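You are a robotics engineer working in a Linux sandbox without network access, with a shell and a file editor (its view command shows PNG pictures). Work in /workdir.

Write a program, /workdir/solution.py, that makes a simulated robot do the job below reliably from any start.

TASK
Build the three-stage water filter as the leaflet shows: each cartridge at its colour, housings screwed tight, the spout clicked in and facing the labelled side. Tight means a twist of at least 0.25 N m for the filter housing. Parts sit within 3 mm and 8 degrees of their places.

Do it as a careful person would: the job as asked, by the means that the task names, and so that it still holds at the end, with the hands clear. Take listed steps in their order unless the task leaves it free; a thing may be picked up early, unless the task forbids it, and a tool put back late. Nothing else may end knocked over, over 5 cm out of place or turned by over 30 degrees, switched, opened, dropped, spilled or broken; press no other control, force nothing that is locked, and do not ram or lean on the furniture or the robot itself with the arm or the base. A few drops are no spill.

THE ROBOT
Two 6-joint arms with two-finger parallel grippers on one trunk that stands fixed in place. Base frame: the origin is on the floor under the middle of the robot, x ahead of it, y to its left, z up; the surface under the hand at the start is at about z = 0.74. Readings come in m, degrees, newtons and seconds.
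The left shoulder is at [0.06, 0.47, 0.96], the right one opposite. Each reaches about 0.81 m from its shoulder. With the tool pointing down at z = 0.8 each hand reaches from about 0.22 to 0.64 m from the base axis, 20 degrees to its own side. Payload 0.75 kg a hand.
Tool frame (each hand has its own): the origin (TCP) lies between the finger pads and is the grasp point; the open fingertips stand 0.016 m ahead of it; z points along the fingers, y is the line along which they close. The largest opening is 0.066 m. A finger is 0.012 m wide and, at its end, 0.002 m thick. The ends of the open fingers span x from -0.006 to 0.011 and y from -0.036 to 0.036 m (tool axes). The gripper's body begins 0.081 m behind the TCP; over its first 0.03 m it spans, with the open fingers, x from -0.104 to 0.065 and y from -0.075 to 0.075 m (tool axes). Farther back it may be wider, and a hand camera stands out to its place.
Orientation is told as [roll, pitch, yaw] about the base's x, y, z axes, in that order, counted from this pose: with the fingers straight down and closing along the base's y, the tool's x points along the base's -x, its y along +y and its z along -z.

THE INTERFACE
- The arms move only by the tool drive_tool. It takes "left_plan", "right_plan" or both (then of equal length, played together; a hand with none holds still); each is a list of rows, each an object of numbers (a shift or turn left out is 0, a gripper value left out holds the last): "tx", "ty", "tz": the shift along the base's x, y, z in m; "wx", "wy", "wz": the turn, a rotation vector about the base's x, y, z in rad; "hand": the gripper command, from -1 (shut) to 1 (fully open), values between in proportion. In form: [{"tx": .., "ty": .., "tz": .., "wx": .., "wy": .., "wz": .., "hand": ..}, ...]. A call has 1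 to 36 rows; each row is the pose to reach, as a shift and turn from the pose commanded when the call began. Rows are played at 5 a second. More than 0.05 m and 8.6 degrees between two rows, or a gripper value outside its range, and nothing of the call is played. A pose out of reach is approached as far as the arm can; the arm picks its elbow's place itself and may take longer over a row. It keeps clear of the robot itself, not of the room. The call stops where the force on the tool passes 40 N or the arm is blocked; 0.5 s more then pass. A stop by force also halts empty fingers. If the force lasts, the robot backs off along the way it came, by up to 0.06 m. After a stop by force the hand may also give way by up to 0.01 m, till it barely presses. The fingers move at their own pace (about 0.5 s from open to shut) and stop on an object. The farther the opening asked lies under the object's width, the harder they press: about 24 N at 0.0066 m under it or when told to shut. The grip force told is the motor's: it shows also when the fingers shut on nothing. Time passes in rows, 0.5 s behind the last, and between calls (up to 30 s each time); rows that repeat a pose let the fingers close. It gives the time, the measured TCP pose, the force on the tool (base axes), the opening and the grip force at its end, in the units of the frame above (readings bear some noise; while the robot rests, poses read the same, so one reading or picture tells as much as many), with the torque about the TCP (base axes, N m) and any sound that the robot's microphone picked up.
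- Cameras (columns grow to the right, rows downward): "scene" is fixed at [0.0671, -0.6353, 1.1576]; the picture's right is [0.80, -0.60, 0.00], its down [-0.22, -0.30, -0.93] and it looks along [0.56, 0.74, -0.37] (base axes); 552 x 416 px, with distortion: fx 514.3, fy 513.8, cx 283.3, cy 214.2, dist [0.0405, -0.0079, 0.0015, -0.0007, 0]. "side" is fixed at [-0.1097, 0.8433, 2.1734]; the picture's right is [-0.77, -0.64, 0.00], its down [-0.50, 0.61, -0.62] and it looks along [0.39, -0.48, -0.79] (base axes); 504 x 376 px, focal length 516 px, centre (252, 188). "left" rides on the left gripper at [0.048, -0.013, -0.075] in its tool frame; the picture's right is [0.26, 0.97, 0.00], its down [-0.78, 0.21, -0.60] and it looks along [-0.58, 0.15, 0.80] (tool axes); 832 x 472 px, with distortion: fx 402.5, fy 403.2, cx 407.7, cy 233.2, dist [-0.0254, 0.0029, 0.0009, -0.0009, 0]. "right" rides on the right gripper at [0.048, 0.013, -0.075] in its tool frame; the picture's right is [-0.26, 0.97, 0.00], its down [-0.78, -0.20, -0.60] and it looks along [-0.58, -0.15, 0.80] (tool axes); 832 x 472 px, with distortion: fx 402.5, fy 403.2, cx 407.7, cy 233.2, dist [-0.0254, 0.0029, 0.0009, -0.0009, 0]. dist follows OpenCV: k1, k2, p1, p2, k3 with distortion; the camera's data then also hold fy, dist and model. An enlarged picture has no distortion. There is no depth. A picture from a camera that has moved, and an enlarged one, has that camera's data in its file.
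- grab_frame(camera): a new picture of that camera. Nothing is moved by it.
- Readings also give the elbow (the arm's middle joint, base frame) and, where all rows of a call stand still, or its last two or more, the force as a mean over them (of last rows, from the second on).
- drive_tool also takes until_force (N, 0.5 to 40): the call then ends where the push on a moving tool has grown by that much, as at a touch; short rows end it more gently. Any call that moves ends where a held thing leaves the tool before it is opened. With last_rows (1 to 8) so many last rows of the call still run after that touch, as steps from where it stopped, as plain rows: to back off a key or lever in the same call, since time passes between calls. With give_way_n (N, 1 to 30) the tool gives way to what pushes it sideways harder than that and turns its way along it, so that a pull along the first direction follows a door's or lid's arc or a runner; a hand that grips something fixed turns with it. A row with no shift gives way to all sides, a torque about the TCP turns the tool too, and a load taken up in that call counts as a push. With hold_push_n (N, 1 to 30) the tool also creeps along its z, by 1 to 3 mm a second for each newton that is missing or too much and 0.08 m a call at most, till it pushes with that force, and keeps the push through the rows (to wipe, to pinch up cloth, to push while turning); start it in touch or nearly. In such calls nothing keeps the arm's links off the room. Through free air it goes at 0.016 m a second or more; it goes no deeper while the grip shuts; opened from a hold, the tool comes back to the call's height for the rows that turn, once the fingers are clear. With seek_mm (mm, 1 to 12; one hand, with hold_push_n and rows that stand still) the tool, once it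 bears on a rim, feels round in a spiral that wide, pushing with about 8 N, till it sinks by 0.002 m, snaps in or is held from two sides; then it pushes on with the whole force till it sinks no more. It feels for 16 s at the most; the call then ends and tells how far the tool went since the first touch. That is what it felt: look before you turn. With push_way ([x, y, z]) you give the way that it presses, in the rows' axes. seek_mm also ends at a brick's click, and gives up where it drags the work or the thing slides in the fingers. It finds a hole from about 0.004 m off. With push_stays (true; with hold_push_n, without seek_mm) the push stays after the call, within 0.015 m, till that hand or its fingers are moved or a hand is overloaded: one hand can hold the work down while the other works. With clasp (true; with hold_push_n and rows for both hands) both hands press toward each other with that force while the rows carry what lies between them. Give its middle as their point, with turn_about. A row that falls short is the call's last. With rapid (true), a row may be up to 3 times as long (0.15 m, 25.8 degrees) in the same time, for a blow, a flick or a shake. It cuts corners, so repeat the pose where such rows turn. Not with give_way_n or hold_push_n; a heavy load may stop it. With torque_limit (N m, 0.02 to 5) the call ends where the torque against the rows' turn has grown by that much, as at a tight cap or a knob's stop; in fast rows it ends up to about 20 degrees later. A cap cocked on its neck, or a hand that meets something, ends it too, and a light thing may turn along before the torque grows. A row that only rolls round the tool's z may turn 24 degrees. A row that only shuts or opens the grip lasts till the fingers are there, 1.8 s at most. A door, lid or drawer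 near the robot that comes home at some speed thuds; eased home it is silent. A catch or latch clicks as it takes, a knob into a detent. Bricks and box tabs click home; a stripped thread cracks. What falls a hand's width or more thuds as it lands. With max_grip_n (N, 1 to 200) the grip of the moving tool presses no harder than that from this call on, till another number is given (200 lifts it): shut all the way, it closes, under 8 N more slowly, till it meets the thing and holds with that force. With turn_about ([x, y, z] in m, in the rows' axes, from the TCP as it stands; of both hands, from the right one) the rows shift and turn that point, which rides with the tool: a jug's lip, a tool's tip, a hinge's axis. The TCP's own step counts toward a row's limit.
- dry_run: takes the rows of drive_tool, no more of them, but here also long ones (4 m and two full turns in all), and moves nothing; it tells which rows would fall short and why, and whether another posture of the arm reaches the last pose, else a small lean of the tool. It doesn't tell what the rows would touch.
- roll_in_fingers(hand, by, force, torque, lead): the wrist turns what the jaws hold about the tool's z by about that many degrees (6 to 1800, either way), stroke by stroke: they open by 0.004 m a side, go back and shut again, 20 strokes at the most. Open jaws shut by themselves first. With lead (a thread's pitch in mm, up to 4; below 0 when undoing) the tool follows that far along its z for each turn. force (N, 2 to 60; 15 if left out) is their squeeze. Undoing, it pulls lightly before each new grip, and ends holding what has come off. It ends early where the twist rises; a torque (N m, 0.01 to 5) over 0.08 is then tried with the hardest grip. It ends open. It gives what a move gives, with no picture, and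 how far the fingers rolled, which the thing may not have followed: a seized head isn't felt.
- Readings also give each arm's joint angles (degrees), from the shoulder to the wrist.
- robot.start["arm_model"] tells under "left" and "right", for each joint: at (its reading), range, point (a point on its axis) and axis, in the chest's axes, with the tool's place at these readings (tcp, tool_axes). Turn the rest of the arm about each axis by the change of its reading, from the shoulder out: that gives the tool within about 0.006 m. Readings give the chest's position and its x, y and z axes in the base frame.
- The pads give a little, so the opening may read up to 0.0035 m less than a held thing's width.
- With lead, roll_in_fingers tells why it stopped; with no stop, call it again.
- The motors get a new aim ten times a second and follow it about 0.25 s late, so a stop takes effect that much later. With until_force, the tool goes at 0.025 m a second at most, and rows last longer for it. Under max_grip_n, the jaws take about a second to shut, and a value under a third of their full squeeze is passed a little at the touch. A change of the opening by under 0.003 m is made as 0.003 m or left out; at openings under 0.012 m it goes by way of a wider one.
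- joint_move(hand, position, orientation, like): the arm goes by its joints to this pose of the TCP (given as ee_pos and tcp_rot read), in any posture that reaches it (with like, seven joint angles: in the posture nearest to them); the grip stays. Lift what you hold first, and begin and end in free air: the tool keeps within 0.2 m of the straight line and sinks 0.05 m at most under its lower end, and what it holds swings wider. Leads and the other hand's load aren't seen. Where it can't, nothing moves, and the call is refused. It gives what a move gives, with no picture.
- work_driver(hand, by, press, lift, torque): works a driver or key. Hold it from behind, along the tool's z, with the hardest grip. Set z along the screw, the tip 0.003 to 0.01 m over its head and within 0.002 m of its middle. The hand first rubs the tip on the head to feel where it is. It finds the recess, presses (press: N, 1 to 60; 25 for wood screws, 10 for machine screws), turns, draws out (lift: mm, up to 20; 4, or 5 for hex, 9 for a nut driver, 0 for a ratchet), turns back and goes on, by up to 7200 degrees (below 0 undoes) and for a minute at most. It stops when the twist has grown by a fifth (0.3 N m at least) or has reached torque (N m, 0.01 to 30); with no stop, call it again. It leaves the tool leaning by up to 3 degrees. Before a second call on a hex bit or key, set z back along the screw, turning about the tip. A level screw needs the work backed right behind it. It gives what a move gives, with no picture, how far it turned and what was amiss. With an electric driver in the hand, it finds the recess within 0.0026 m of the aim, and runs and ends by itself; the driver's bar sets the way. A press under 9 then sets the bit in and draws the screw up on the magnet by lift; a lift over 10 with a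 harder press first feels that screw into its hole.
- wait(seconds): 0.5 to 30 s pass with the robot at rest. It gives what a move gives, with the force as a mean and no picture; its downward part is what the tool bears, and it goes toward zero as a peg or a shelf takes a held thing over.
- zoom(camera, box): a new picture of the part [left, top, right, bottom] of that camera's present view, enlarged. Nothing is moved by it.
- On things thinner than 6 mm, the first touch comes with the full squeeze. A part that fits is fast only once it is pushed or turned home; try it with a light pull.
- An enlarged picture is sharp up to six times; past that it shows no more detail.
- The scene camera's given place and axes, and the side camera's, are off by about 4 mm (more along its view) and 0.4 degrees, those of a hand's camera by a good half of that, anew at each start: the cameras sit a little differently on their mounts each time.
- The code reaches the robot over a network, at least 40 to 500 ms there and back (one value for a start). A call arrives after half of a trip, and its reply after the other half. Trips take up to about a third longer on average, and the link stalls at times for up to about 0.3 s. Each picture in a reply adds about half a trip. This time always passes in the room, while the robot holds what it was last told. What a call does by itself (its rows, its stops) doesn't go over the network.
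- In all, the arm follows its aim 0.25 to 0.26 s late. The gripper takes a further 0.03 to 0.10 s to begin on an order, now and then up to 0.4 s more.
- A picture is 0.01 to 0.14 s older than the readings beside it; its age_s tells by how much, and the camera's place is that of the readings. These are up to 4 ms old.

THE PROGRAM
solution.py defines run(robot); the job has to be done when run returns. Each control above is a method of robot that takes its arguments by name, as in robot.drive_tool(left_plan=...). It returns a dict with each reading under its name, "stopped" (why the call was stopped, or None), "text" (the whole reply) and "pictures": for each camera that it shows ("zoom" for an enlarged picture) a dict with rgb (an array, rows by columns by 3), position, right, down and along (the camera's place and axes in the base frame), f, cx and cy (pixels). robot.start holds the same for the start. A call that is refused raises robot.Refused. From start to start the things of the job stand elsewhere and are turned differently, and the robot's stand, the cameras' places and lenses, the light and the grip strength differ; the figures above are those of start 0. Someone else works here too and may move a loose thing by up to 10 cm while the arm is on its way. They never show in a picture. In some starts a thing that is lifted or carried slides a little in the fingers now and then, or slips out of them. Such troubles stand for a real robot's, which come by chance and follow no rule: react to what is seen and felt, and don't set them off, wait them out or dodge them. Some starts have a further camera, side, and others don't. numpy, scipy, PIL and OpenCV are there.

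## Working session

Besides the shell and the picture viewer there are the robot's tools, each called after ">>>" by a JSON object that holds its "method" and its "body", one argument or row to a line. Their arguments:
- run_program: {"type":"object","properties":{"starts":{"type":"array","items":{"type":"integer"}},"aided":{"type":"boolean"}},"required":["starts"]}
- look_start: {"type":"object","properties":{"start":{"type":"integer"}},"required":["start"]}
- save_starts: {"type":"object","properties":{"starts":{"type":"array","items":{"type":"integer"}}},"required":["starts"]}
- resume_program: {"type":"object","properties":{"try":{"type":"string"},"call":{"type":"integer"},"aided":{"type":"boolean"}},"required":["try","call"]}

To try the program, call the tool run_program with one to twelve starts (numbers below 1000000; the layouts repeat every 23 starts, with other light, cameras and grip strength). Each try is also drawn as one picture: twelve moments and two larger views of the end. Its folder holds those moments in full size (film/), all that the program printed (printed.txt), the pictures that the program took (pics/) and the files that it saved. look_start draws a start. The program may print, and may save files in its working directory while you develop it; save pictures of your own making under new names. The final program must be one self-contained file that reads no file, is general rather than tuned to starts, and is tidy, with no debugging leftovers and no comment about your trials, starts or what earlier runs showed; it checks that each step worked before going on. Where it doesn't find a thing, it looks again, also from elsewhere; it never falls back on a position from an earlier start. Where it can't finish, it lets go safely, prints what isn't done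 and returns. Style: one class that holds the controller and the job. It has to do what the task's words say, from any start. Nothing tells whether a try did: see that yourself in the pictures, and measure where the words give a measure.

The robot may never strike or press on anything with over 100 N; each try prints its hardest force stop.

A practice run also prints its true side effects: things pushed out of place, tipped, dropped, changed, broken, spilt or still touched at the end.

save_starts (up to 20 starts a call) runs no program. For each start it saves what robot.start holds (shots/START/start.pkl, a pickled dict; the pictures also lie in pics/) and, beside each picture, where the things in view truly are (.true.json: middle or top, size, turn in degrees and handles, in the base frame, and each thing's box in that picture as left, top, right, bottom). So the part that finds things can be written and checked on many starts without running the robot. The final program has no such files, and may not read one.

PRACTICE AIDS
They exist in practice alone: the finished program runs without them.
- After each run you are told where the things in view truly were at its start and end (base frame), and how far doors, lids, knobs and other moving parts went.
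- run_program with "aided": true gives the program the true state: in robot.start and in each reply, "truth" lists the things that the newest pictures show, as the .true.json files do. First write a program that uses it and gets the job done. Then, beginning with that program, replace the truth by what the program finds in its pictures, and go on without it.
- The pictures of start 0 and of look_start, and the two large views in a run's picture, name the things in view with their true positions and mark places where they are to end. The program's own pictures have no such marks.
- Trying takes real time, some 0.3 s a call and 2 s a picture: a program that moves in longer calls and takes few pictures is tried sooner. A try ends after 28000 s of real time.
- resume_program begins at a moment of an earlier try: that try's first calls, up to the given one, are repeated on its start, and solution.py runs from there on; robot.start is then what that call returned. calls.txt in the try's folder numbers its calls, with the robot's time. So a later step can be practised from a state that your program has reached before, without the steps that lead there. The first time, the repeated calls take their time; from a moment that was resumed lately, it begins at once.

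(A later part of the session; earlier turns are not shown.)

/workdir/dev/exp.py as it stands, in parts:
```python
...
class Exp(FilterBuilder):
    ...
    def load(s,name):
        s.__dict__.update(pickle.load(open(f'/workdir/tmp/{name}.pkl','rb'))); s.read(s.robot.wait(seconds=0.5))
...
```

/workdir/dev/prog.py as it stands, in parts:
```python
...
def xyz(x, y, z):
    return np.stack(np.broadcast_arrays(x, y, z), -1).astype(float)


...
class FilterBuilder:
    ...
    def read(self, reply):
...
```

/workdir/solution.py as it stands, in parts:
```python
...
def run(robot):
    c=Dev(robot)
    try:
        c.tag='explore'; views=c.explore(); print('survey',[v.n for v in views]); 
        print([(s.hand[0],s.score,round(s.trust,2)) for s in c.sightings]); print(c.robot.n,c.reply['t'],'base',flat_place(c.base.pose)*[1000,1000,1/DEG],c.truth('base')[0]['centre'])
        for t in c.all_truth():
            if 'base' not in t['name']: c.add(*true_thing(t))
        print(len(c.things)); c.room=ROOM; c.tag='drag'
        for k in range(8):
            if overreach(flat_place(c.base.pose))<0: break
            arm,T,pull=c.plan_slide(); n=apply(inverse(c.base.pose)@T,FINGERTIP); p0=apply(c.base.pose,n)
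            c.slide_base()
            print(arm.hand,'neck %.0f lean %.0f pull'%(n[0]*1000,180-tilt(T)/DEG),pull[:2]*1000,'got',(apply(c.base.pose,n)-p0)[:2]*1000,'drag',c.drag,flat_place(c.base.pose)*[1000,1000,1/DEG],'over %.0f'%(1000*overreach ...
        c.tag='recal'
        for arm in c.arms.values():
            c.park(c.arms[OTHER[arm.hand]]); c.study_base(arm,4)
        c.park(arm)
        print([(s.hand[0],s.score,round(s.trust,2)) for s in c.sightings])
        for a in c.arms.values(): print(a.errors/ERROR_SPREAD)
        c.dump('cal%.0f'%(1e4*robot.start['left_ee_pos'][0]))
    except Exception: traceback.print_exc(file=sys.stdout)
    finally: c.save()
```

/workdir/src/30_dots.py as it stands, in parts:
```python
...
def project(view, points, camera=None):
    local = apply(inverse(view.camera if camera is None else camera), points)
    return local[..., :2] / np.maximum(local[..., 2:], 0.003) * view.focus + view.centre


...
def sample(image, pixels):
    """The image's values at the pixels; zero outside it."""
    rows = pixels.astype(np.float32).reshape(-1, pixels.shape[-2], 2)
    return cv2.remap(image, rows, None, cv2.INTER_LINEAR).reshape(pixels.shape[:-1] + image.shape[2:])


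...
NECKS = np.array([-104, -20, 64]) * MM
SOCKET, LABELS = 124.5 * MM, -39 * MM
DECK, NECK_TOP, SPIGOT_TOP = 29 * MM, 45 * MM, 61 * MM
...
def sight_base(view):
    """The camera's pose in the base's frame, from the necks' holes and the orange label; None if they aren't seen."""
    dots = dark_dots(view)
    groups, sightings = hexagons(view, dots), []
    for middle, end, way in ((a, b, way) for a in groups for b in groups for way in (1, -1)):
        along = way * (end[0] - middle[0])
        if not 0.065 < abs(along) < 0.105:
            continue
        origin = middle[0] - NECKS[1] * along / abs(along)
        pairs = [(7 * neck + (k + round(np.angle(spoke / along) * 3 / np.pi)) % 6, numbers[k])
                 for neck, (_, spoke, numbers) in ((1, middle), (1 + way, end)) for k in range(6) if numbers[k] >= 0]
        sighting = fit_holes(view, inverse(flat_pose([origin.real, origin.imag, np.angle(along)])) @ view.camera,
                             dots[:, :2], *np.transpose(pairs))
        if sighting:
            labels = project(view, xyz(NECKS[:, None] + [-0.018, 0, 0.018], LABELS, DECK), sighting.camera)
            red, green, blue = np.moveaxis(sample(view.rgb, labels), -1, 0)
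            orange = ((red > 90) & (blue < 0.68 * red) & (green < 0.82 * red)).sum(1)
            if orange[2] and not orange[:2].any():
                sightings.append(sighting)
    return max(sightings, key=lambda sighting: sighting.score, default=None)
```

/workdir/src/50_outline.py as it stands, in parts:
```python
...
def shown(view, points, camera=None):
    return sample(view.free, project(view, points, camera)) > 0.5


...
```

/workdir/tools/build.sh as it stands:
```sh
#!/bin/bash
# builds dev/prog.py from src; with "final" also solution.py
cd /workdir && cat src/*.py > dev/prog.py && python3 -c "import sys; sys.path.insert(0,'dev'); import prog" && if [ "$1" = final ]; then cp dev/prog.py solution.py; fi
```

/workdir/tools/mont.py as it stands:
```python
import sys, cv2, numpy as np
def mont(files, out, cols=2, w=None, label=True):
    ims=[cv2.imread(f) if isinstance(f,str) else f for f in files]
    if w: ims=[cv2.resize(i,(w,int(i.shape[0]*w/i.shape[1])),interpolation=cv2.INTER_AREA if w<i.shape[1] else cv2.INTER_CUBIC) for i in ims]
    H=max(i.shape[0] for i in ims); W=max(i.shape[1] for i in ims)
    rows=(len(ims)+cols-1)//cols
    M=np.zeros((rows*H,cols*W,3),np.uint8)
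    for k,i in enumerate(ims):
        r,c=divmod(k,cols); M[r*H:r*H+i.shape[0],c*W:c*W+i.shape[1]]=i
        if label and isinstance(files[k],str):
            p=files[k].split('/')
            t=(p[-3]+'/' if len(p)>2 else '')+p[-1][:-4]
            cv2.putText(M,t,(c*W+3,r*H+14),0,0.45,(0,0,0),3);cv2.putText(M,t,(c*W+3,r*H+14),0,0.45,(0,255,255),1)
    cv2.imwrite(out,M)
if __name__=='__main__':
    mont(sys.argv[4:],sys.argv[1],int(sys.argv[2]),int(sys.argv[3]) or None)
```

>>> {"method": "run_program", "body": {
  "starts": [0,4,12],
  "aided": true
}}

```text
start 0: the program ran to its end; ended at 196 s after 68 calls; force stops 0; side effects: none; picture: runs/017_start0/film.png
truly, at the start (base frame, m): filter base middle [0.503, 0.04, 0.77], turned 151.0 degrees; sealing ring middle [0.477, 0.268, 0.753], turned -80.0 degrees; white filter cartridge middle [0.634, 0.392, 0.79], turned -80.0 degrees; sealing ring middle [0.564, 0.283, 0.753], turned -80.0 degrees; black filter cartridge middle [0.461, 0.361, 0.79], turned -80.0 degrees; sealing ring middle [0.651, 0.298, 0.753], turned -80.0 degrees; orange filter cartridge middle [0.548, 0.377, 0.79], turned -80.0 degrees; filter housing middle [0.346, -0.211, 0.768], turned -125.0 degrees; filter housing middle [0.575, -0.196, 0.801], turned -87.0 degrees; filter housing middle [0.663, -0.192, 0.801], turned -87.0 degrees; filter spout middle [0.579, -0.296, 0.818], turned -87.0 degrees; cartridge tray middle [0.556, 0.327, 0.747], turned -80.0 degrees; housing tray middle [0.577, -0.241, 0.751], turned -87.0 degrees
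truly, at the end (base frame, m): filter base middle [0.503, 0.04, 0.77], turned 151.0 degrees; sealing ring middle [0.477, 0.268, 0.753], turned -80.0 degrees; white filter cartridge middle [0.634, 0.392, 0.79], turned -80.0 degrees; sealing ring middle [0.564, 0.283, 0.753], turned -80.0 degrees; black filter cartridge middle [0.461, 0.361, 0.79], turned -80.0 degrees; sealing ring middle [0.651, 0.298, 0.753], turned -80.0 degrees; orange filter cartridge middle [0.548, 0.377, 0.79], turned -80.0 degrees; filter housing middle [0.346, -0.211, 0.768], turned -125.0 degrees; filter housing middle [0.575, -0.196, 0.801], turned -87.0 degrees; filter housing middle [0.663, -0.192, 0.801], turned -87.0 degrees; filter spout middle [0.579, -0.296, 0.818], turned -87.0 degrees; cartridge tray middle [0.556, 0.327, 0.747], turned -80.0 degrees
survey [6, 8, 10, 12, 14, 16, 34, 36, 38, 40, 43]
[('l', 12, np.float64(0.96)), ('l', 12, np.float64(1.0)), ('l', 12, np.float64(0.98)), ('l', 13, np.float64(0.0)), ('l', 13, np.float64(0.97)), ('l', 14, np.float64(0.98)), ('l', 12, np.float64(0.96)), ('l', 13, np.float64(0.92)), ('r', 20, np.float64(0.0)), ('r', 12, np.float64(0.89)), ('r', 11, np.float64(0.0)), ('r', 19, np.float64(0.0)), ('r', 10, np.float64(0.92)), ('r', 11, np.float64(0.76)), ('r', 14, np.float64(0.93)), ('r', 14, np.float64(0.95))]
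67 195.8 base [624.5  -14.86 -27.97] [0.503, 0.04, 0.77]
Traceback (most recent call last):
  File "solution.py", line 9, in run
    if 'base' not in t['name']: c.add(*true_thing(t))
                                       ~~~~~~~~~~^^^
  File "/workdir/dev/devc.py", line 6, in true_thing
    kind=[k for n,k in KINDS.items() if (n in t['name'] if n=='tray' else t['name'].startswith(n))][-1]; c=np.array(t['centre']); yaw=t['yaw']*DEG
         ~~~~~~~~~~~~~~~~~~~~~~~~~~~~~~~~~~~~~~~~~~~~~~~~~~~~~~~~~~~~~~~~~~~~~~~~~~~~~~~~~~~~~~~~~~^^^^
IndexError: list index out of range
cpu 5 calls 68 t 196

start 4: the program ran to its end; ended at 142 s after 59 calls; force stops 0; side effects: none; picture: runs/017_start4/film.png
truly, at the start (base frame, m): filter base middle [0.482, -0.003, 0.77], turned -146.0 degrees; sealing ring middle [0.489, 0.333, 0.753], turned -88.0 degrees; white filter cartridge middle [0.661, 0.434, 0.79], turned -88.0 degrees; sealing ring middle [0.576, 0.336, 0.753], turned -88.0 degrees; black filter cartridge middle [0.485, 0.428, 0.79], turned -88.0 degrees; sealing ring middle [0.664, 0.339, 0.753], turned -88.0 degrees; orange filter cartridge middle [0.573, 0.431, 0.79], turned -88.0 degrees; filter housing middle [0.467, -0.213, 0.801], turned -87.0 degrees; filter housing middle [0.555, -0.209, 0.801], turned -87.0 degrees; filter housing middle [0.643, -0.204, 0.801], turned -87.0 degrees; filter spout middle [0.559, -0.309, 0.818], turned -87.0 degrees
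truly, at the end (base frame, m): filter base middle [0.482, -0.003, 0.77], turned -146.0 degrees; sealing ring middle [0.489, 0.333, 0.753], turned -88.0 degrees; white filter cartridge middle [0.661, 0.434, 0.79], turned -88.0 degrees; sealing ring middle [0.576, 0.336, 0.753], turned -88.0 degrees; black filter cartridge middle [0.485, 0.428, 0.79], turned -88.0 degrees; sealing ring middle [0.664, 0.339, 0.753], turned -88.0 degrees; orange filter cartridge middle [0.573, 0.431, 0.79], turned -88.0 degrees; filter housing middle [0.467, -0.213, 0.801], turned -87.0 degrees; filter housing middle [0.555, -0.209, 0.801], turned -87.0 degrees; filter housing middle [0.643, -0.204, 0.801], turned -87.0 degrees; filter spout middle [0.559, -0.309, 0.818], turned -87.0 degrees; cartridge tray middle [0.575, 0.381, 0.747], turned -88.0 degrees; housing tray middle [0.557, -0.254, 0.751], turned -87.0 degrees
survey [6, 8, 10, 12, 14, 32, 35, 37, 39, 41]
[('l', 17, np.float64(0.95)), ('l', 20, np.float64(0.96)), ('l', 18, np.float64(0.96)), ('l', 19, np.float64(0.97)), ('l', 20, np.float64(0.98)), ('l', 19, np.float64(0.96)), ('l', 21, np.float64(0.98)), ('l', 21, np.float64(0.97)), ('r', 21, np.float64(0.97)), ('r', 16, np.float64(0.98)), ('r', 21, np.float64(0.98)), ('r', 20, np.float64(0.97)), ('r', 21, np.float64(0.96)), ('r', 21, np.float64(0.97)), ('r', 19, np.float64(0.97))]
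58 141.9 base [ 486.16   -2.98 -146.28] [0.482, -0.003, 0.77]
Traceback (most recent call last):
  File "solution.py", line 9, in run
    if 'base' not in t['name']: c.add(*true_thing(t))
                                       ~~~~~~~~~~^^^
  File "/workdir/dev/devc.py", line 6, in true_thing
    kind=[k for n,k in KINDS.items() if (n in t['name'] if n=='tray' else t['name'].startswith(n))][-1]; c=np.array(t['centre']); yaw=t['yaw']*DEG
         ~~~~~~~~~~~~~~~~~~~~~~~~~~~~~~~~~~~~~~~~~~~~~~~~~~~~~~~~~~~~~~~~~~~~~~~~~~~~~~~~~~~~~~~~~~^^^^
IndexError: list index out of range
cpu 5 calls 59 t 142

start 12: the program ran to its end; ended at 168 s after 58 calls; force stops 0; side effects: none; picture: runs/017_start12/film.png
truly, at the start (base frame, m): filter base middle [0.561, 0.073, 0.77], turned 152.0 degrees; sealing ring middle [0.461, 0.313, 0.753], turned -94.0 degrees; white filter cartridge middle [0.644, 0.394, 0.79], turned -94.0 degrees; sealing ring middle [0.549, 0.306, 0.753], turned -94.0 degrees; black filter cartridge middle [0.468, 0.407, 0.79], turned -94.0 degrees; sealing ring middle [0.636, 0.299, 0.753], turned -94.0 degrees; orange filter cartridge middle [0.556, 0.401, 0.79], turned -94.0 degrees; filter housing middle [0.481, -0.22, 0.772], turned -115.0 degrees; filter housing middle [0.573, -0.206, 0.801], turned -97.0 degrees; filter housing middle [0.66, -0.217, 0.801], turned -97.0 degrees; filter spout middle [0.559, -0.305, 0.818], turned -97.0 degrees; cartridge tray middle [0.552, 0.351, 0.747], turned -94.0 degrees; housing tray middle [0.567, -0.251, 0.751], turned -97.0 degrees
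truly, at the end (base frame, m): filter base middle [0.561, 0.073, 0.77], turned 152.0 degrees; sealing ring middle [0.461, 0.313, 0.753], turned -94.0 degrees; white filter cartridge middle [0.644, 0.394, 0.79], turned -94.0 degrees; sealing ring middle [0.549, 0.306, 0.753], turned -94.0 degrees; black filter cartridge middle [0.468, 0.407, 0.79], turned -94.0 degrees; sealing ring middle [0.636, 0.299, 0.753], turned -94.0 degrees; orange filter cartridge middle [0.556, 0.401, 0.79], turned -94.0 degrees; filter housing middle [0.481, -0.22, 0.772], turned -115.0 degrees; filter housing middle [0.573, -0.206, 0.801], turned -97.0 degrees; filter housing middle [0.66, -0.217, 0.801], turned -97.0 degrees; filter spout middle [0.559, -0.305, 0.818], turned -97.0 degrees; cartridge tray middle [0.552, 0.351, 0.747], turned -94.0 degrees
survey [6, 8, 10, 12, 14, 16, 33, 36, 38, 40, 42]
[('l', 12, np.float64(0.96)), ('l', 20, np.float64(0.99)), ('l', 19, np.float64(0.97)), ('l', 16, np.float64(0.97)), ('l', 19, np.float64(0.98)), ('l', 18, np.float64(0.93)), ('l', 18, np.float64(0.96)), ('l', 20, np.float64(0.95)), ('r', 17, np.float64(0.97)), ('r', 18, np.float64(0.79)), ('r', 19, np.float64(0.95)), ('r', 21, np.float64(0.91)), ('r', 19, np.float64(0.87)), ('r', 19, np.float64(0.99)), ('r', 20, np.float64(0.86)), ('r', 19, np.float64(0.98))]
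57 167.7 base [567.46  74.21 152.52] [0.561, 0.073, 0.77]
Traceback (most recent call last):
  File "solution.py", line 9, in run
    if 'base' not in t['name']: c.add(*true_thing(t))
                                       ~~~~~~~~~~^^^
  File "/workdir/dev/devc.py", line 6, in true_thing
    kind=[k for n,k in KINDS.items() if (n in t['name'] if n=='tray' else t['name'].startswith(n))][-1]; c=np.array(t['centre']); yaw=t['yaw']*DEG
         ~~~~~~~~~~~~~~~~~~~~~~~~~~~~~~~~~~~~~~~~~~~~~~~~~~~~~~~~~~~~~~~~~~~~~~~~~~~~~~~~~~~~~~~~~~^^^^
IndexError: list index out of range
cpu 5 calls 58 t 168
```

```bash
cd /workdir; python3 tools/mont.py tmp/a.png 4 480 $(ls runs/017_start0/pics/*.png | grep -v 000_ | head -32); python3 -c "
import pickle
L=pickle.load(open('runs/017_start0/log.pkl','rb'))
print({t['name'] for e in L['log'] for t in e['r'].get('truth') or []})
print([t for e in L['log'] for t in e['r'].get('truth') or [] if 'filter' not in t['name'] and 'ring' not in t['name']][:3])"
```

```text
{'sealing ring', 'black filter cartridge', 'orange filter cartridge', 'cartridge tray', 'filter base', 'filter housing', 'white filter cartridge', 'water filter leaflet', 'filter spout', 'housing tray'}
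[{'name': 'cartridge tray', 'centre': [0.556, 0.327, 0.747], 'size': [0.21, 0.27, 0.014], 'yaw': -80.0, 'tilt': 0, 'foot_top_z': [0.74, 0.754]}, {'name': 'housing tray', 'centre': [0.577, -0.241, 0.751], 'size': [0.21, 0.27, 0.022], 'yaw': -87.0, 'tilt': 0, 'foot_top_z': [0.74, 0.762]}, {'name': 'cartridge tray', 'centre': [0.556, 0.327, 0.747], 'size': [0.21, 0.27, 0.014], 'yaw': -80.0, 'tilt': 0, 'foot_top_z': [0.74, 0.754]}]
```

View /workdir/tmp/a.png

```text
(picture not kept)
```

```bash
cd /workdir && python3 - <<'EOF'
p='/workdir/src/30_dots.py'; s=open(p).read()
a=s.index("            labels = project"); b=s.index("                sightings.append")
s=s[:a]+'''            strips = xyz(NECKS[2] + np.linspace(-0.02, 0.02, 7), [[LABELS], [-LABELS]], DECK)
            red, _, blue = np.moveaxis(sample(view.rgb, project(view, strips, sighting.camera)) + 1.0, -1, 0)
            label, deck = np.where(shown(view, strips, sighting.camera) & (red > 50), blue / red, np.nan)
            if (label < 0.68).sum() > 1 and (deck > 0.85).sum() > 1:
'''+s[b:]
open(p,'w').write(s)
p='/workdir/solution.py'; s=open(p).read()
s=s.replace("if 'base' not in t['name']:","if 'leaflet' in t['name']: print(t)\n            elif 'base' not in t['name']:").replace("round(s.trust,2)","int(s.trust*100)")
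open(p,'w').write(s)
EOF
tools/build.sh
```

```text
(no output)
```

>>> {"method": "run_program", "body": {
  "starts": [0,4,12],
  "aided": true
}}

```text
start 0: the program ran to its end; ended at 182 s after 66 calls; force stops 0; side effects: trio base is still touched; picture: runs/018_start0/film.png
truly, at the start (base frame, m): filter base middle [0.503, 0.04, 0.77], turned 151.0 degrees; sealing ring middle [0.477, 0.268, 0.753], turned -80.0 degrees; white filter cartridge middle [0.634, 0.392, 0.79], turned -80.0 degrees; sealing ring middle [0.564, 0.283, 0.753], turned -80.0 degrees; black filter cartridge middle [0.461, 0.361, 0.79], turned -80.0 degrees; sealing ring middle [0.651, 0.298, 0.753], turned -80.0 degrees; orange filter cartridge middle [0.548, 0.377, 0.79], turned -80.0 degrees; filter housing middle [0.346, -0.211, 0.768], turned -125.0 degrees; filter housing middle [0.575, -0.196, 0.801], turned -87.0 degrees; filter housing middle [0.663, -0.192, 0.801], turned -87.0 degrees; filter spout middle [0.579, -0.296, 0.818], turned -87.0 degrees; cartridge tray middle [0.556, 0.327, 0.747], turned -80.0 degrees; housing tray middle [0.577, -0.241, 0.751], turned -87.0 degrees
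truly, at the end (base frame, m): filter base middle [0.484, 0.055, 0.77], turned 150.0 degrees; sealing ring middle [0.477, 0.268, 0.753], turned -80.0 degrees; white filter cartridge middle [0.634, 0.392, 0.79], turned -80.0 degrees; sealing ring middle [0.564, 0.283, 0.753], turned -80.0 degrees; black filter cartridge middle [0.461, 0.361, 0.79], turned -80.0 degrees; sealing ring middle [0.651, 0.298, 0.753], turned -80.0 degrees; orange filter cartridge middle [0.548, 0.377, 0.79], turned -80.0 degrees; filter housing middle [0.346, -0.211, 0.768], turned -125.0 degrees; filter housing middle [0.575, -0.196, 0.801], turned -87.0 degrees; filter housing middle [0.663, -0.192, 0.801], turned -87.0 degrees; filter spout middle [0.579, -0.296, 0.818], turned -87.0 degrees; cartridge tray middle [0.556, 0.327, 0.747], turned -80.0 degrees; housing tray middle [0.577, -0.241, 0.751], turned -87.0 degrees; water filter leaflet middle [0.834, 0.026, 0.873], turned -90.0 degrees
survey [6, 8, 10, 12, 14, 16, 18, 36, 38, 40, 42, 44]
[('l', 21, 97), ('l', 19, 98), ('l', 16, 98), ('l', 21, 95), ('l', 18, 96), ('l', 21, 98), ('l', 19, 97), ('l', 21, 97), ('r', 21, 93), ('r', 20, 96), ('r', 19, 86), ('r', 15, 90), ('r', 19, 88), ('r', 20, 70), ('r', 21, 82), ('r', 21, 92)]
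59 167.3 base [513.95  43.19 151.87] [0.503, 0.04, 0.77]
{'name': 'water filter leaflet', 'centre': [0.834, 0.026, 0.873], 'size': [0.42, 0.193, 0.265], 'yaw': -90.0, 'tilt': 0, 'foot_top_z': [0.74, 1.005]}
13
Traceback (most recent call last):
  File "solution.py", line 15, in run
    c.slide_base()
    ~~~~~~~~~~~~^^
  File "/workdir/dev/prog.py", line 867, in slide_base
    self.shift(arm, pull, 0.25, push=self.drag * unit(pull))
    ~~~~~~~~~~^^^^^^^^^^^^^^^^^^^^^^^^^^^^^^^^^^^^^^^^^^^^^^
  File "/workdir/dev/prog.py", line 611, in shift
    self.glide(arm, moved(self.tool(arm, arm.goal), step), speed, **options)
    ~~~~~~~~~~^^^^^^^^^^^^^^^^^^^^^^^^^^^^^^^^^^^^^^^^^^^^^^^^^^^^^^^^^^^^^^
  File "/workdir/dev/prog.py", line 608, in glide
    self.follow(arm, self.line(arm, self.tool(arm, arm.goal), T), speed, **options)
    ~~~~~~~~~~~^^^^^^^^^^^^^^^^^^^^^^^^^^^^^^^^^^^^^^^^^^^^^^^^^^^^^^^^^^^^^^^^^^^^
  File "/workdir/dev/prog.py", line 600, in follow
    self.play(arm, np.transpose([np.interp(moments, time, joint) for joint in commands.T]), **options)
    ~~~~~~~~~^^^^^^^^^^^^^^^^^^^^^^^^^^^^^^^^^^^^^^^^^^^^^^^^^^^^^^^^^^^^^^^^^^^^^^^^^^^^^^^^^^^^^^^^^
  File "/workdir/dev/prog.py", line 583, in play
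    raise RuntimeError(stop)
RuntimeError: stopped in row 13 (right hand): the arm was blocked; the commanded pose is now the measured one
cpu 5 calls 66 t 182

start 4: the program ran to its end; ended at 158 s after 61 calls; force stops 0; side effects: trio base is still touched; picture: runs/018_start4/film.png
truly, at the start (base frame, m): filter base middle [0.482, -0.003, 0.77], turned -146.0 degrees; sealing ring middle [0.489, 0.333, 0.753], turned -88.0 degrees; white filter cartridge middle [0.661, 0.434, 0.79], turned -88.0 degrees; sealing ring middle [0.576, 0.336, 0.753], turned -88.0 degrees; black filter cartridge middle [0.485, 0.428, 0.79], turned -88.0 degrees; sealing ring middle [0.664, 0.339, 0.753], turned -88.0 degrees; orange filter cartridge middle [0.573, 0.431, 0.79], turned -88.0 degrees; filter housing middle [0.467, -0.213, 0.801], turned -87.0 degrees; filter housing middle [0.555, -0.209, 0.801], turned -87.0 degrees; filter housing middle [0.643, -0.204, 0.801], turned -87.0 degrees; filter spout middle [0.559, -0.309, 0.818], turned -87.0 degrees
truly, at the end (base frame, m): filter base middle [0.428, 0.003, 0.77], turned -133.0 degrees; sealing ring middle [0.489, 0.333, 0.753], turned -88.0 degrees; white filter cartridge middle [0.661, 0.434, 0.79], turned -88.0 degrees; sealing ring middle [0.576, 0.336, 0.753], turned -88.0 degrees; black filter cartridge middle [0.485, 0.428, 0.79], turned -88.0 degrees; sealing ring middle [0.664, 0.339, 0.753], turned -88.0 degrees; orange filter cartridge middle [0.573, 0.431, 0.79], turned -88.0 degrees; filter housing middle [0.467, -0.213, 0.801], turned -87.0 degrees; filter housing middle [0.555, -0.209, 0.801], turned -87.0 degrees; filter housing middle [0.643, -0.204, 0.801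], turned -87.0 degrees; filter spout middle [0.559, -0.309, 0.818], turned -87.0 degrees; cartridge tray middle [0.575, 0.381, 0.747], turned -88.0 degrees; water filter leaflet middle [0.835, 0.05, 0.873], turned -90.0 degrees; housing tray middle [0.557, -0.254, 0.751], turned -87.0 degrees
survey [6, 8, 10, 12, 14, 31, 33, 35, 37, 39]
[('l', 17, 98), ('l', 20, 96), ('l', 17, 81), ('l', 19, 85), ('l', 20, 97), ('l', 19, 96), ('l', 18, 97), ('l', 18, 96), ('r', 19, 95), ('r', 21, 95), ('r', 16, 99), ('r', 19, 91), ('r', 19, 96), ('r', 21, 97), ('r', 19, 98)]
55 143.3 base [ 485.63   -2.5  -146.27] [0.482, -0.003, 0.77]
{'name': 'water filter leaflet', 'centre': [0.835, 0.05, 0.873], 'size': [0.42, 0.193, 0.265], 'yaw': -90.0, 'tilt': 0, 'foot_top_z': [0.74, 1.005]}
13
Traceback (most recent call last):
  File "solution.py", line 15, in run
    c.slide_base()
    ~~~~~~~~~~~~^^
  File "/workdir/dev/prog.py", line 867, in slide_base
    self.shift(arm, pull, 0.25, push=self.drag * unit(pull))
    ~~~~~~~~~~^^^^^^^^^^^^^^^^^^^^^^^^^^^^^^^^^^^^^^^^^^^^^^
  File "/workdir/dev/prog.py", line 611, in shift
    self.glide(arm, moved(self.tool(arm, arm.goal), step), speed, **options)
    ~~~~~~~~~~^^^^^^^^^^^^^^^^^^^^^^^^^^^^^^^^^^^^^^^^^^^^^^^^^^^^^^^^^^^^^^
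  File "/workdir/dev/prog.py", line 608, in glide
    self.follow(arm, self.line(arm, self.tool(arm, arm.goal), T), speed, **options)
    ~~~~~~~~~~~^^^^^^^^^^^^^^^^^^^^^^^^^^^^^^^^^^^^^^^^^^^^^^^^^^^^^^^^^^^^^^^^^^^^
  File "/workdir/dev/prog.py", line 600, in follow
    self.play(arm, np.transpose([np.interp(moments, time, joint) for joint in commands.T]), **options)
    ~~~~~~~~~^^^^^^^^^^^^^^^^^^^^^^^^^^^^^^^^^^^^^^^^^^^^^^^^^^^^^^^^^^^^^^^^^^^^^^^^^^^^^^^^^^^^^^^^^
  File "/workdir/dev/prog.py", line 583, in play
    raise RuntimeError(stop)
RuntimeError: stopped in row 17 (left hand): the arm was blocked; the commanded pose is now the measured one
cpu 5 calls 61 t 157

start 12: the program ran to its end; ended at 442 s after 169 calls; force stops 0; side effects: none; picture: runs/018_start12/film.png
truly, at the start (base frame, m): filter base middle [0.561, 0.073, 0.77], turned 152.0 degrees; sealing ring middle [0.461, 0.313, 0.753], turned -94.0 degrees; white filter cartridge middle [0.644, 0.394, 0.79], turned -94.0 degrees; sealing ring middle [0.549, 0.306, 0.753], turned -94.0 degrees; black filter cartridge middle [0.468, 0.407, 0.79], turned -94.0 degrees; sealing ring middle [0.636, 0.299, 0.753], turned -94.0 degrees; orange filter cartridge middle [0.556, 0.401, 0.79], turned -94.0 degrees; filter housing middle [0.481, -0.22, 0.772], turned -115.0 degrees; filter housing middle [0.573, -0.206, 0.801], turned -97.0 degrees; filter housing middle [0.66, -0.217, 0.801], turned -97.0 degrees; filter spout middle [0.559, -0.305, 0.818], turned -97.0 degrees; cartridge tray middle [0.552, 0.351, 0.747], turned -94.0 degrees; housing tray middle [0.567, -0.251, 0.751], turned -97.0 degrees
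truly, at the end (base frame, m): filter base middle [0.327, -0.035, 0.77], turned -114.0 degrees; sealing ring middle [0.461, 0.313, 0.753], turned -94.0 degrees; white filter cartridge middle [0.644, 0.394, 0.79], turned -94.0 degrees; sealing ring middle [0.549, 0.306, 0.753], turned -94.0 degrees; black filter cartridge middle [0.468, 0.407, 0.79], turned -94.0 degrees; sealing ring middle [0.636, 0.299, 0.753], turned -94.0 degrees; orange filter cartridge middle [0.556, 0.401, 0.79], turned -94.0 degrees; filter housing middle [0.481, -0.22, 0.772], turned -115.0 degrees; filter housing middle [0.573, -0.206, 0.801], turned -97.0 degrees; filter housing middle [0.66, -0.217, 0.801], turned -97.0 degrees; filter spout middle [0.559, -0.305, 0.818], turned -97.0 degrees; cartridge tray middle [0.552, 0.351, 0.747], turned -94.0 degrees
survey [6, 8, 10, 12, 14, 16, 36, 38, 40, 42, 44]
[('l', 12, 96), ('l', 20, 98), ('l', 19, 98), ('l', 19, 98), ('l', 18, 90), ('l', 18, 94), ('l', 20, 88), ('l', 21, 97), ('r', 19, 97), ('r', 16, 88), ('r', 19, 91), ('r', 19, 98), ('r', 20, 95), ('r', 21, 93), ('r', 11, 92)]
64 177.0 base [567.02  74.3  152.49] [0.561, 0.073, 0.77]
{'name': 'water filter leaflet', 'centre': [0.835, 0.05, 0.873], 'size': [0.42, 0.193, 0.265], 'yaw': -90.0, 'tilt': 0, 'foot_top_z': [0.74, 1.005]}
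13
left neck 64 lean 10 pull [-100.    0.] got [-96.22  -3.41] drag 18.0 [474.1   78.35 159.8 ] over 112
left neck 64 lean 0 pull [-93.97 -34.2 ] got [-102.98  -44.07] drag 19.0 [373.96  44.57 169.37] over 54
left neck 64 lean 10 pull [ 17.36 -98.48] got [  10.92 -100.9 ] drag 16.0 [ 385.88  -41.1  -176.94] over 56
left neck -104 lean 40 pull [17.36 98.48] got [  9.52 100.91] drag 17.0 [ 403.36   25.11 -157.23] over 42
right neck 64 lean 0 pull [ 17.36 -98.48] got [ 26.77 -99.44] drag 17.0 [ 419.03  -56.67 -138.47] over 78
right neck -104 lean 30 pull [-93.97  34.2 ] got [-122.6    53.84] drag 9.0 [ 331.98  -28.89 -114.  ] over -17
[('l', 12, 95), ('l', 20, 97), ('l', 19, 92), ('l', 19, 98), ('l', 18, 89), ('l', 18, 92), ('l', 20, 82), ('l', 21, 99), ('r', 19, 96), ('r', 16, 92), ('r', 19, 86), ('r', 19, 99), ('r', 20, 90), ('r', 21, 89), ('r', 11, 95), ('l', 17, 98), ('l', 20, 80), ('l', 21, 98), ('l', 18, 96), ('l', 12, 96), ('l', 18, 84), ('l', 18, 93), ('l', 20, 81), ('r', 10, 98), ('r', 21, 98), ('r', 19, 90), ('r', 14, 97), ('l', 20, 91), ('l', 20, 88), ('l', 21, 96), ('l', 17, 97), ('r', 18, 94), ('r', 17, 93), ('r', 20, 94), ('r', 21, 98)]
[-0.41 -0.13 -0.3   0.61 -0.33  0.24 -0.2   0.27 -0.26 -0.03  0.51  1.01  0.11 -1.6  -0.4  -0.12 -0.01]
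[-1.05  0.14 -0.33  1.25 -0.48  0.66  0.2  -0.27 -0.36  0.91  0.21  0.65 -0.07  1.33  0.39  0.64  0.07]
DUMP cal3620 169
cpu 16 calls 169 t 441
```

```bash
cd /workdir
cat > tools/calls.py <<'EOF'
import sys,pickle,numpy as np
np.set_printoptions(precision=1,suppress=True,linewidth=220)
L=pickle.load(open(f'/workdir/runs/{sys.argv[1]}/log.pkl','rb'))['log']; a,b=int(sys.argv[2]),int(sys.argv[3])
for e in L:
    if a<=e['n']<=b:
        r,kw=e['r'],e['kw']; h='left' if 'left' in (kw.get('hand'),kw.get('camera')) or 'left_plan' in kw else 'right'
        if 't' not in r: print(e['n'],e['call'],kw); continue
        p=kw.get(h+'_plan',[]); ex={k:v for k,v in r.items() if not k.startswith(('left_','right_','chest')) and k not in('t','text','truth') and 'allow a turn' not in k and v}
        print(e['n'],e['call'][:5],h[0],len(p),np.array([p[-1][k]*1000 for k in('tx','ty','tz')]) if p else '',{k:v for k,v in kw.items() if 'plan' not in k} if p else '',r['t'],np.array(r[h+'_ee_pos'])*1000,'w',round(r[h+'_width']*1000,1),r[h+'_finger_force'],'F',r[h+'_contact_force'],r[h+'_ft_torque'],np.delete(r[h+'_joint angles'],2),ex or '')
EOF
python3 tools/calls.py 018_start0 60 66; python3 tools/calls.py 018_start4 56 61; python3 tools/calls.py 018_start12 64 150 | grep "w 4"
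```

```text
60 grab_frame {'camera': 'side'}
61 drive r 19 [ 244.3  510.7 -179.9] {} 173.3 [525.3  18.8 831.3] w 66.0 0.1 F [-8.7, -11.1, 2.5] [-0.07, 0.12, 0.01] [45.8 53.2 55.9  3.3 35.7 -8.6] 
62 drive r 8 [ -1.6  -0.8 -54.1] {} 175.7 [523.7  18.1 777.4] w 66.0 0.1 F [-10.9, -10.3, 4.5] [-0.1, 0.06, -0.09] [45.9 58.4 56.3  4.  30.6 -9.3] 
63 drive r 2 [1.7 1.9 4.9] {} 176.9 [525.9  20.1 780.4] w 66.0 0.0 F [-9.4, -9.1, 2.7] [0.14, -0.02, -0.07] [45.9 58.4 55.8  3.9 30.3 -9.3] 
64 drive r 2 [0. 0. 0.] {'max_grip_n': 200} 178.2 [525.9  20.3 780.5] w 46.0 24.0 F [-2.5, -4.5, 3.3] [0.12, 0.4, 0.1] [45.9 58.4 55.9  3.9 30.2 -9.4] 
65 drive r 20 [-134.2  102.4    1.6] {} 181.4 [507.7  35.1 778.7] w 46.0 24.2 F [4.2, 9.7, -1.9] [-0.23, -0.1, -0.51] [48.4 58.4 56.3  0.1 30.1 -4.4] {'stopped': 'stopped in row 13 (right hand): the arm was blocked; the commanded pose is now the measured one', 'stops so far': 1, 'stopped in row 13 (right hand)': 'the arm was blocked; the commanded pose is now the measured one'}
66 joint r 0   182.4 [507.7  34.8 778.8] w 46.0 24.2 F [-1.7, -3.8, -1.4] [0.42, 0.34, 0.33] [48.4 58.3 56.3  0.  30.  -4.4] {'stops so far': 1}
56 grab_frame {'camera': 'side'}
57 drive l 18 [ 277.9 -415.8 -173.6] {} 149.1 [571.2  66.5 837.6] w 66.0 0.1 F [-12.0, 7.9, 1.3] [0.11, 0.02, -0.25] [ 29.3  54.2  54.8  41.   50.7 109.7] 
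58 drive l 8 [ -0.5   0.5 -52.6] {} 151.4 [570.9  66.1 786.1] w 66.0 0.1 F [-7.8, 4.4, 3.3] [0.07, 0.16, -0.01] [ 29.4  59.5  54.8  44.   47.  105.8] 
59 drive l 2 [0. 0. 0.] {'max_grip_n': 200} 152.7 [571.6  66.  786.4] w 46.7 30.9 F [-3.0, 2.8, 4.1] [0.02, 0.46, -0.41] [ 29.4  59.5  54.8  44.   46.8 105.8] 
60 drive l 17 [-132.1  -24.5    0.3] {} 156.6 [501.6  93.  784. ] w 46.2 29.7 F [-12.1, 6.7, 2.2] [0.0, -0.19, 0.23] [31.5 44.7 85.8 58.  32.3 91.4] {'stopped': 'stopped in row 17 (left hand): the arm was blocked; the commanded pose is now the measured one', 'stops so far': 1, 'stopped in row 17 (left hand)': 'the arm was blocked; the commanded pose is now the measured one'}
61 joint l 0   157.4 [501.6  93.1 784. ] w 46.0 29.7 F [-3.0, -0.1, -0.4] [-0.05, -0.26, 0.15] [31.5 44.7 85.7 57.9 32.3 91.5] {'stops so far': 1}
68 drive l 2 [0. 0. 0.] {'max_grip_n': 200} 185.3 [509.  103.7 788.2] w 46.4 33.3 F [4.3, -2.2, 5.7] [0.25, 0.29, -0.21] [ 36.4  52.9  58.5   9.4  61.9 -45.2] 
69 drive l 16 [-126.9  -19.4    4.4] {} 189.2 [411.9 105.9 786.9] w 46.0 31.9 F [17.2, -2.7, -0.4] [-0.06, -0.29, 0.22] [ 43.2  38.6  87.    9.8  46.8 -39. ] 
70 joint l 0   190.1 [411.5 105.6 787. ] w 46.0 31.7 F [-0.1, -0.3, -0.5] [-0.02, 0.4, -0.09] [ 43.2  38.6  86.9   9.9  46.8 -39. ] 
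79 drive l 2 [0. 0. 0.] {'max_grip_n': 200} 211.1 [412.8  98.6 786.9] w 46.4 32.9 F [5.3, -6.3, 6.6] [0.24, 0.32, -0.17] [ 45.8  44.3  75.    1.8  61.3 -23.6] 
80 drive l 18 [-138.5  -62.3   10.2] {} 215.4 [320.8  63.9 785.2] w 46.4 32.4 F [19.9, -5.3, -6.3] [0.22, -0.16, 0.12] [ 56.5  39.2  85.3   2.4  55.6 -11.6] 
81 joint l 0   216.3 [308.6  58.6 785.7] w 46.0 31.8 F [-5.7, 2.9, 0.5] [0.06, 0.23, 0.11] [ 57.8  39.1  85.4   3.1  56.1 -11.4] 
90 drive l 2 [0. 0. 0.] {'max_grip_n': 200} 241.2 [310.   58.6 787.7] w 46.4 32.5 F [1.9, -3.4, 8.2] [0.49, 0.32, -0.01] [ 62.3  37.6  88.4 -10.8  52.3  80.3] 
91 drive l 15 [   2.1 -121.8   16.2] {} 244.9 [319.7 -42.6 784.9] w 46.4 32.5 F [-10.3, 29.2, 0.8] [0.12, 0.11, 0.58] [65.8 56.9 50.8 -8.  71.2 80.2] 
92 joint l 0   245.9 [319.8 -42.8 785. ] w 46.4 33.1 F [3.7, -8.3, -0.2] [-0.18, -0.1, -0.04] [65.7 56.9 50.7 -8.  71.3 80.2] 
109 drive l 2 [0. 0. 0.] {'max_grip_n': 200} 282.7 [484.5 -28.9 783.5] w 46.8 33.1 F [0.5, 0.1, -0.4] [0.24, -0.26, 0.37] [  56.    56.1   61.5  -39.2   35.2 -115.7] 
110 drive l 18 [ 49.1 146.5  -6.1] {} 286.9 [496.7  68.1 781.9] w 46.8 33.3 F [-0.9, -15.4, -1.8] [-0.02, 0.05, 0.21] [  48.2   44.3   86.4  -51.8   21.6 -105.8] 
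111 joint l 0   287.9 [498.3  71.  781.9] w 46.4 32.7 F [-1.7, 3.5, -0.2] [0.0, -0.08, -0.28] [  48.    44.2   86.6  -52.2   21.6 -105.6] 
121 drive r 2 [0. 0. 0.] {'max_grip_n': 200} 311.9 [346.   -3.  784.8] w 46.0 33.2 F [4.9, 8.8, 6.9] [-0.57, 0.27, 0.0] [59.7 52.  60.2 -3.5 68.8 47.2] 
122 drive r 17 [  44.7 -126.5    5. ] {} 316.0 [ 364.4 -102.7  784. ] w 46.0 33.3 F [1.5, 16.8, 0.1] [0.46, 0.08, 0.12] [51.8 38.9 86.3 -4.3 55.8 38.5] 
123 joint r 0   316.9 [ 364.9 -103.3  784.1] w 46.0 33.2 F [-1.9, -2.5, 0.3] [-0.19, -0.22, -0.03] [51.8 38.9 86.3 -4.4 55.8 38.6] 
134 drive r 2 [0. 0. 0.] {'max_grip_n': 200} 338.1 [487.8   6.6 781.3] w 46.4 32.5 F [5.6, 4.8, -0.4] [0.01, -0.24, -0.37] [ 44.7  55.1  59.7  17.1  40.2 139.4] 
135 drive r 19 [-151.3   65.    -0.5] {} 342.6 [369.9  54.8 780. ] w 46.4 33.0 F [12.7, 7.3, -2.5] [0.03, 0.12, 0.67] [ 57.5  48.2  73.8  11.3  31.1 150.4] 
136 joint r 0   343.5 [364.7  57.4 780.2] w 46.4 32.7 F [0.7, 4.0, -0.6] [-0.21, -0.22, -0.17] [ 58.   48.1  73.9  11.7  31.1 150. ] 
```

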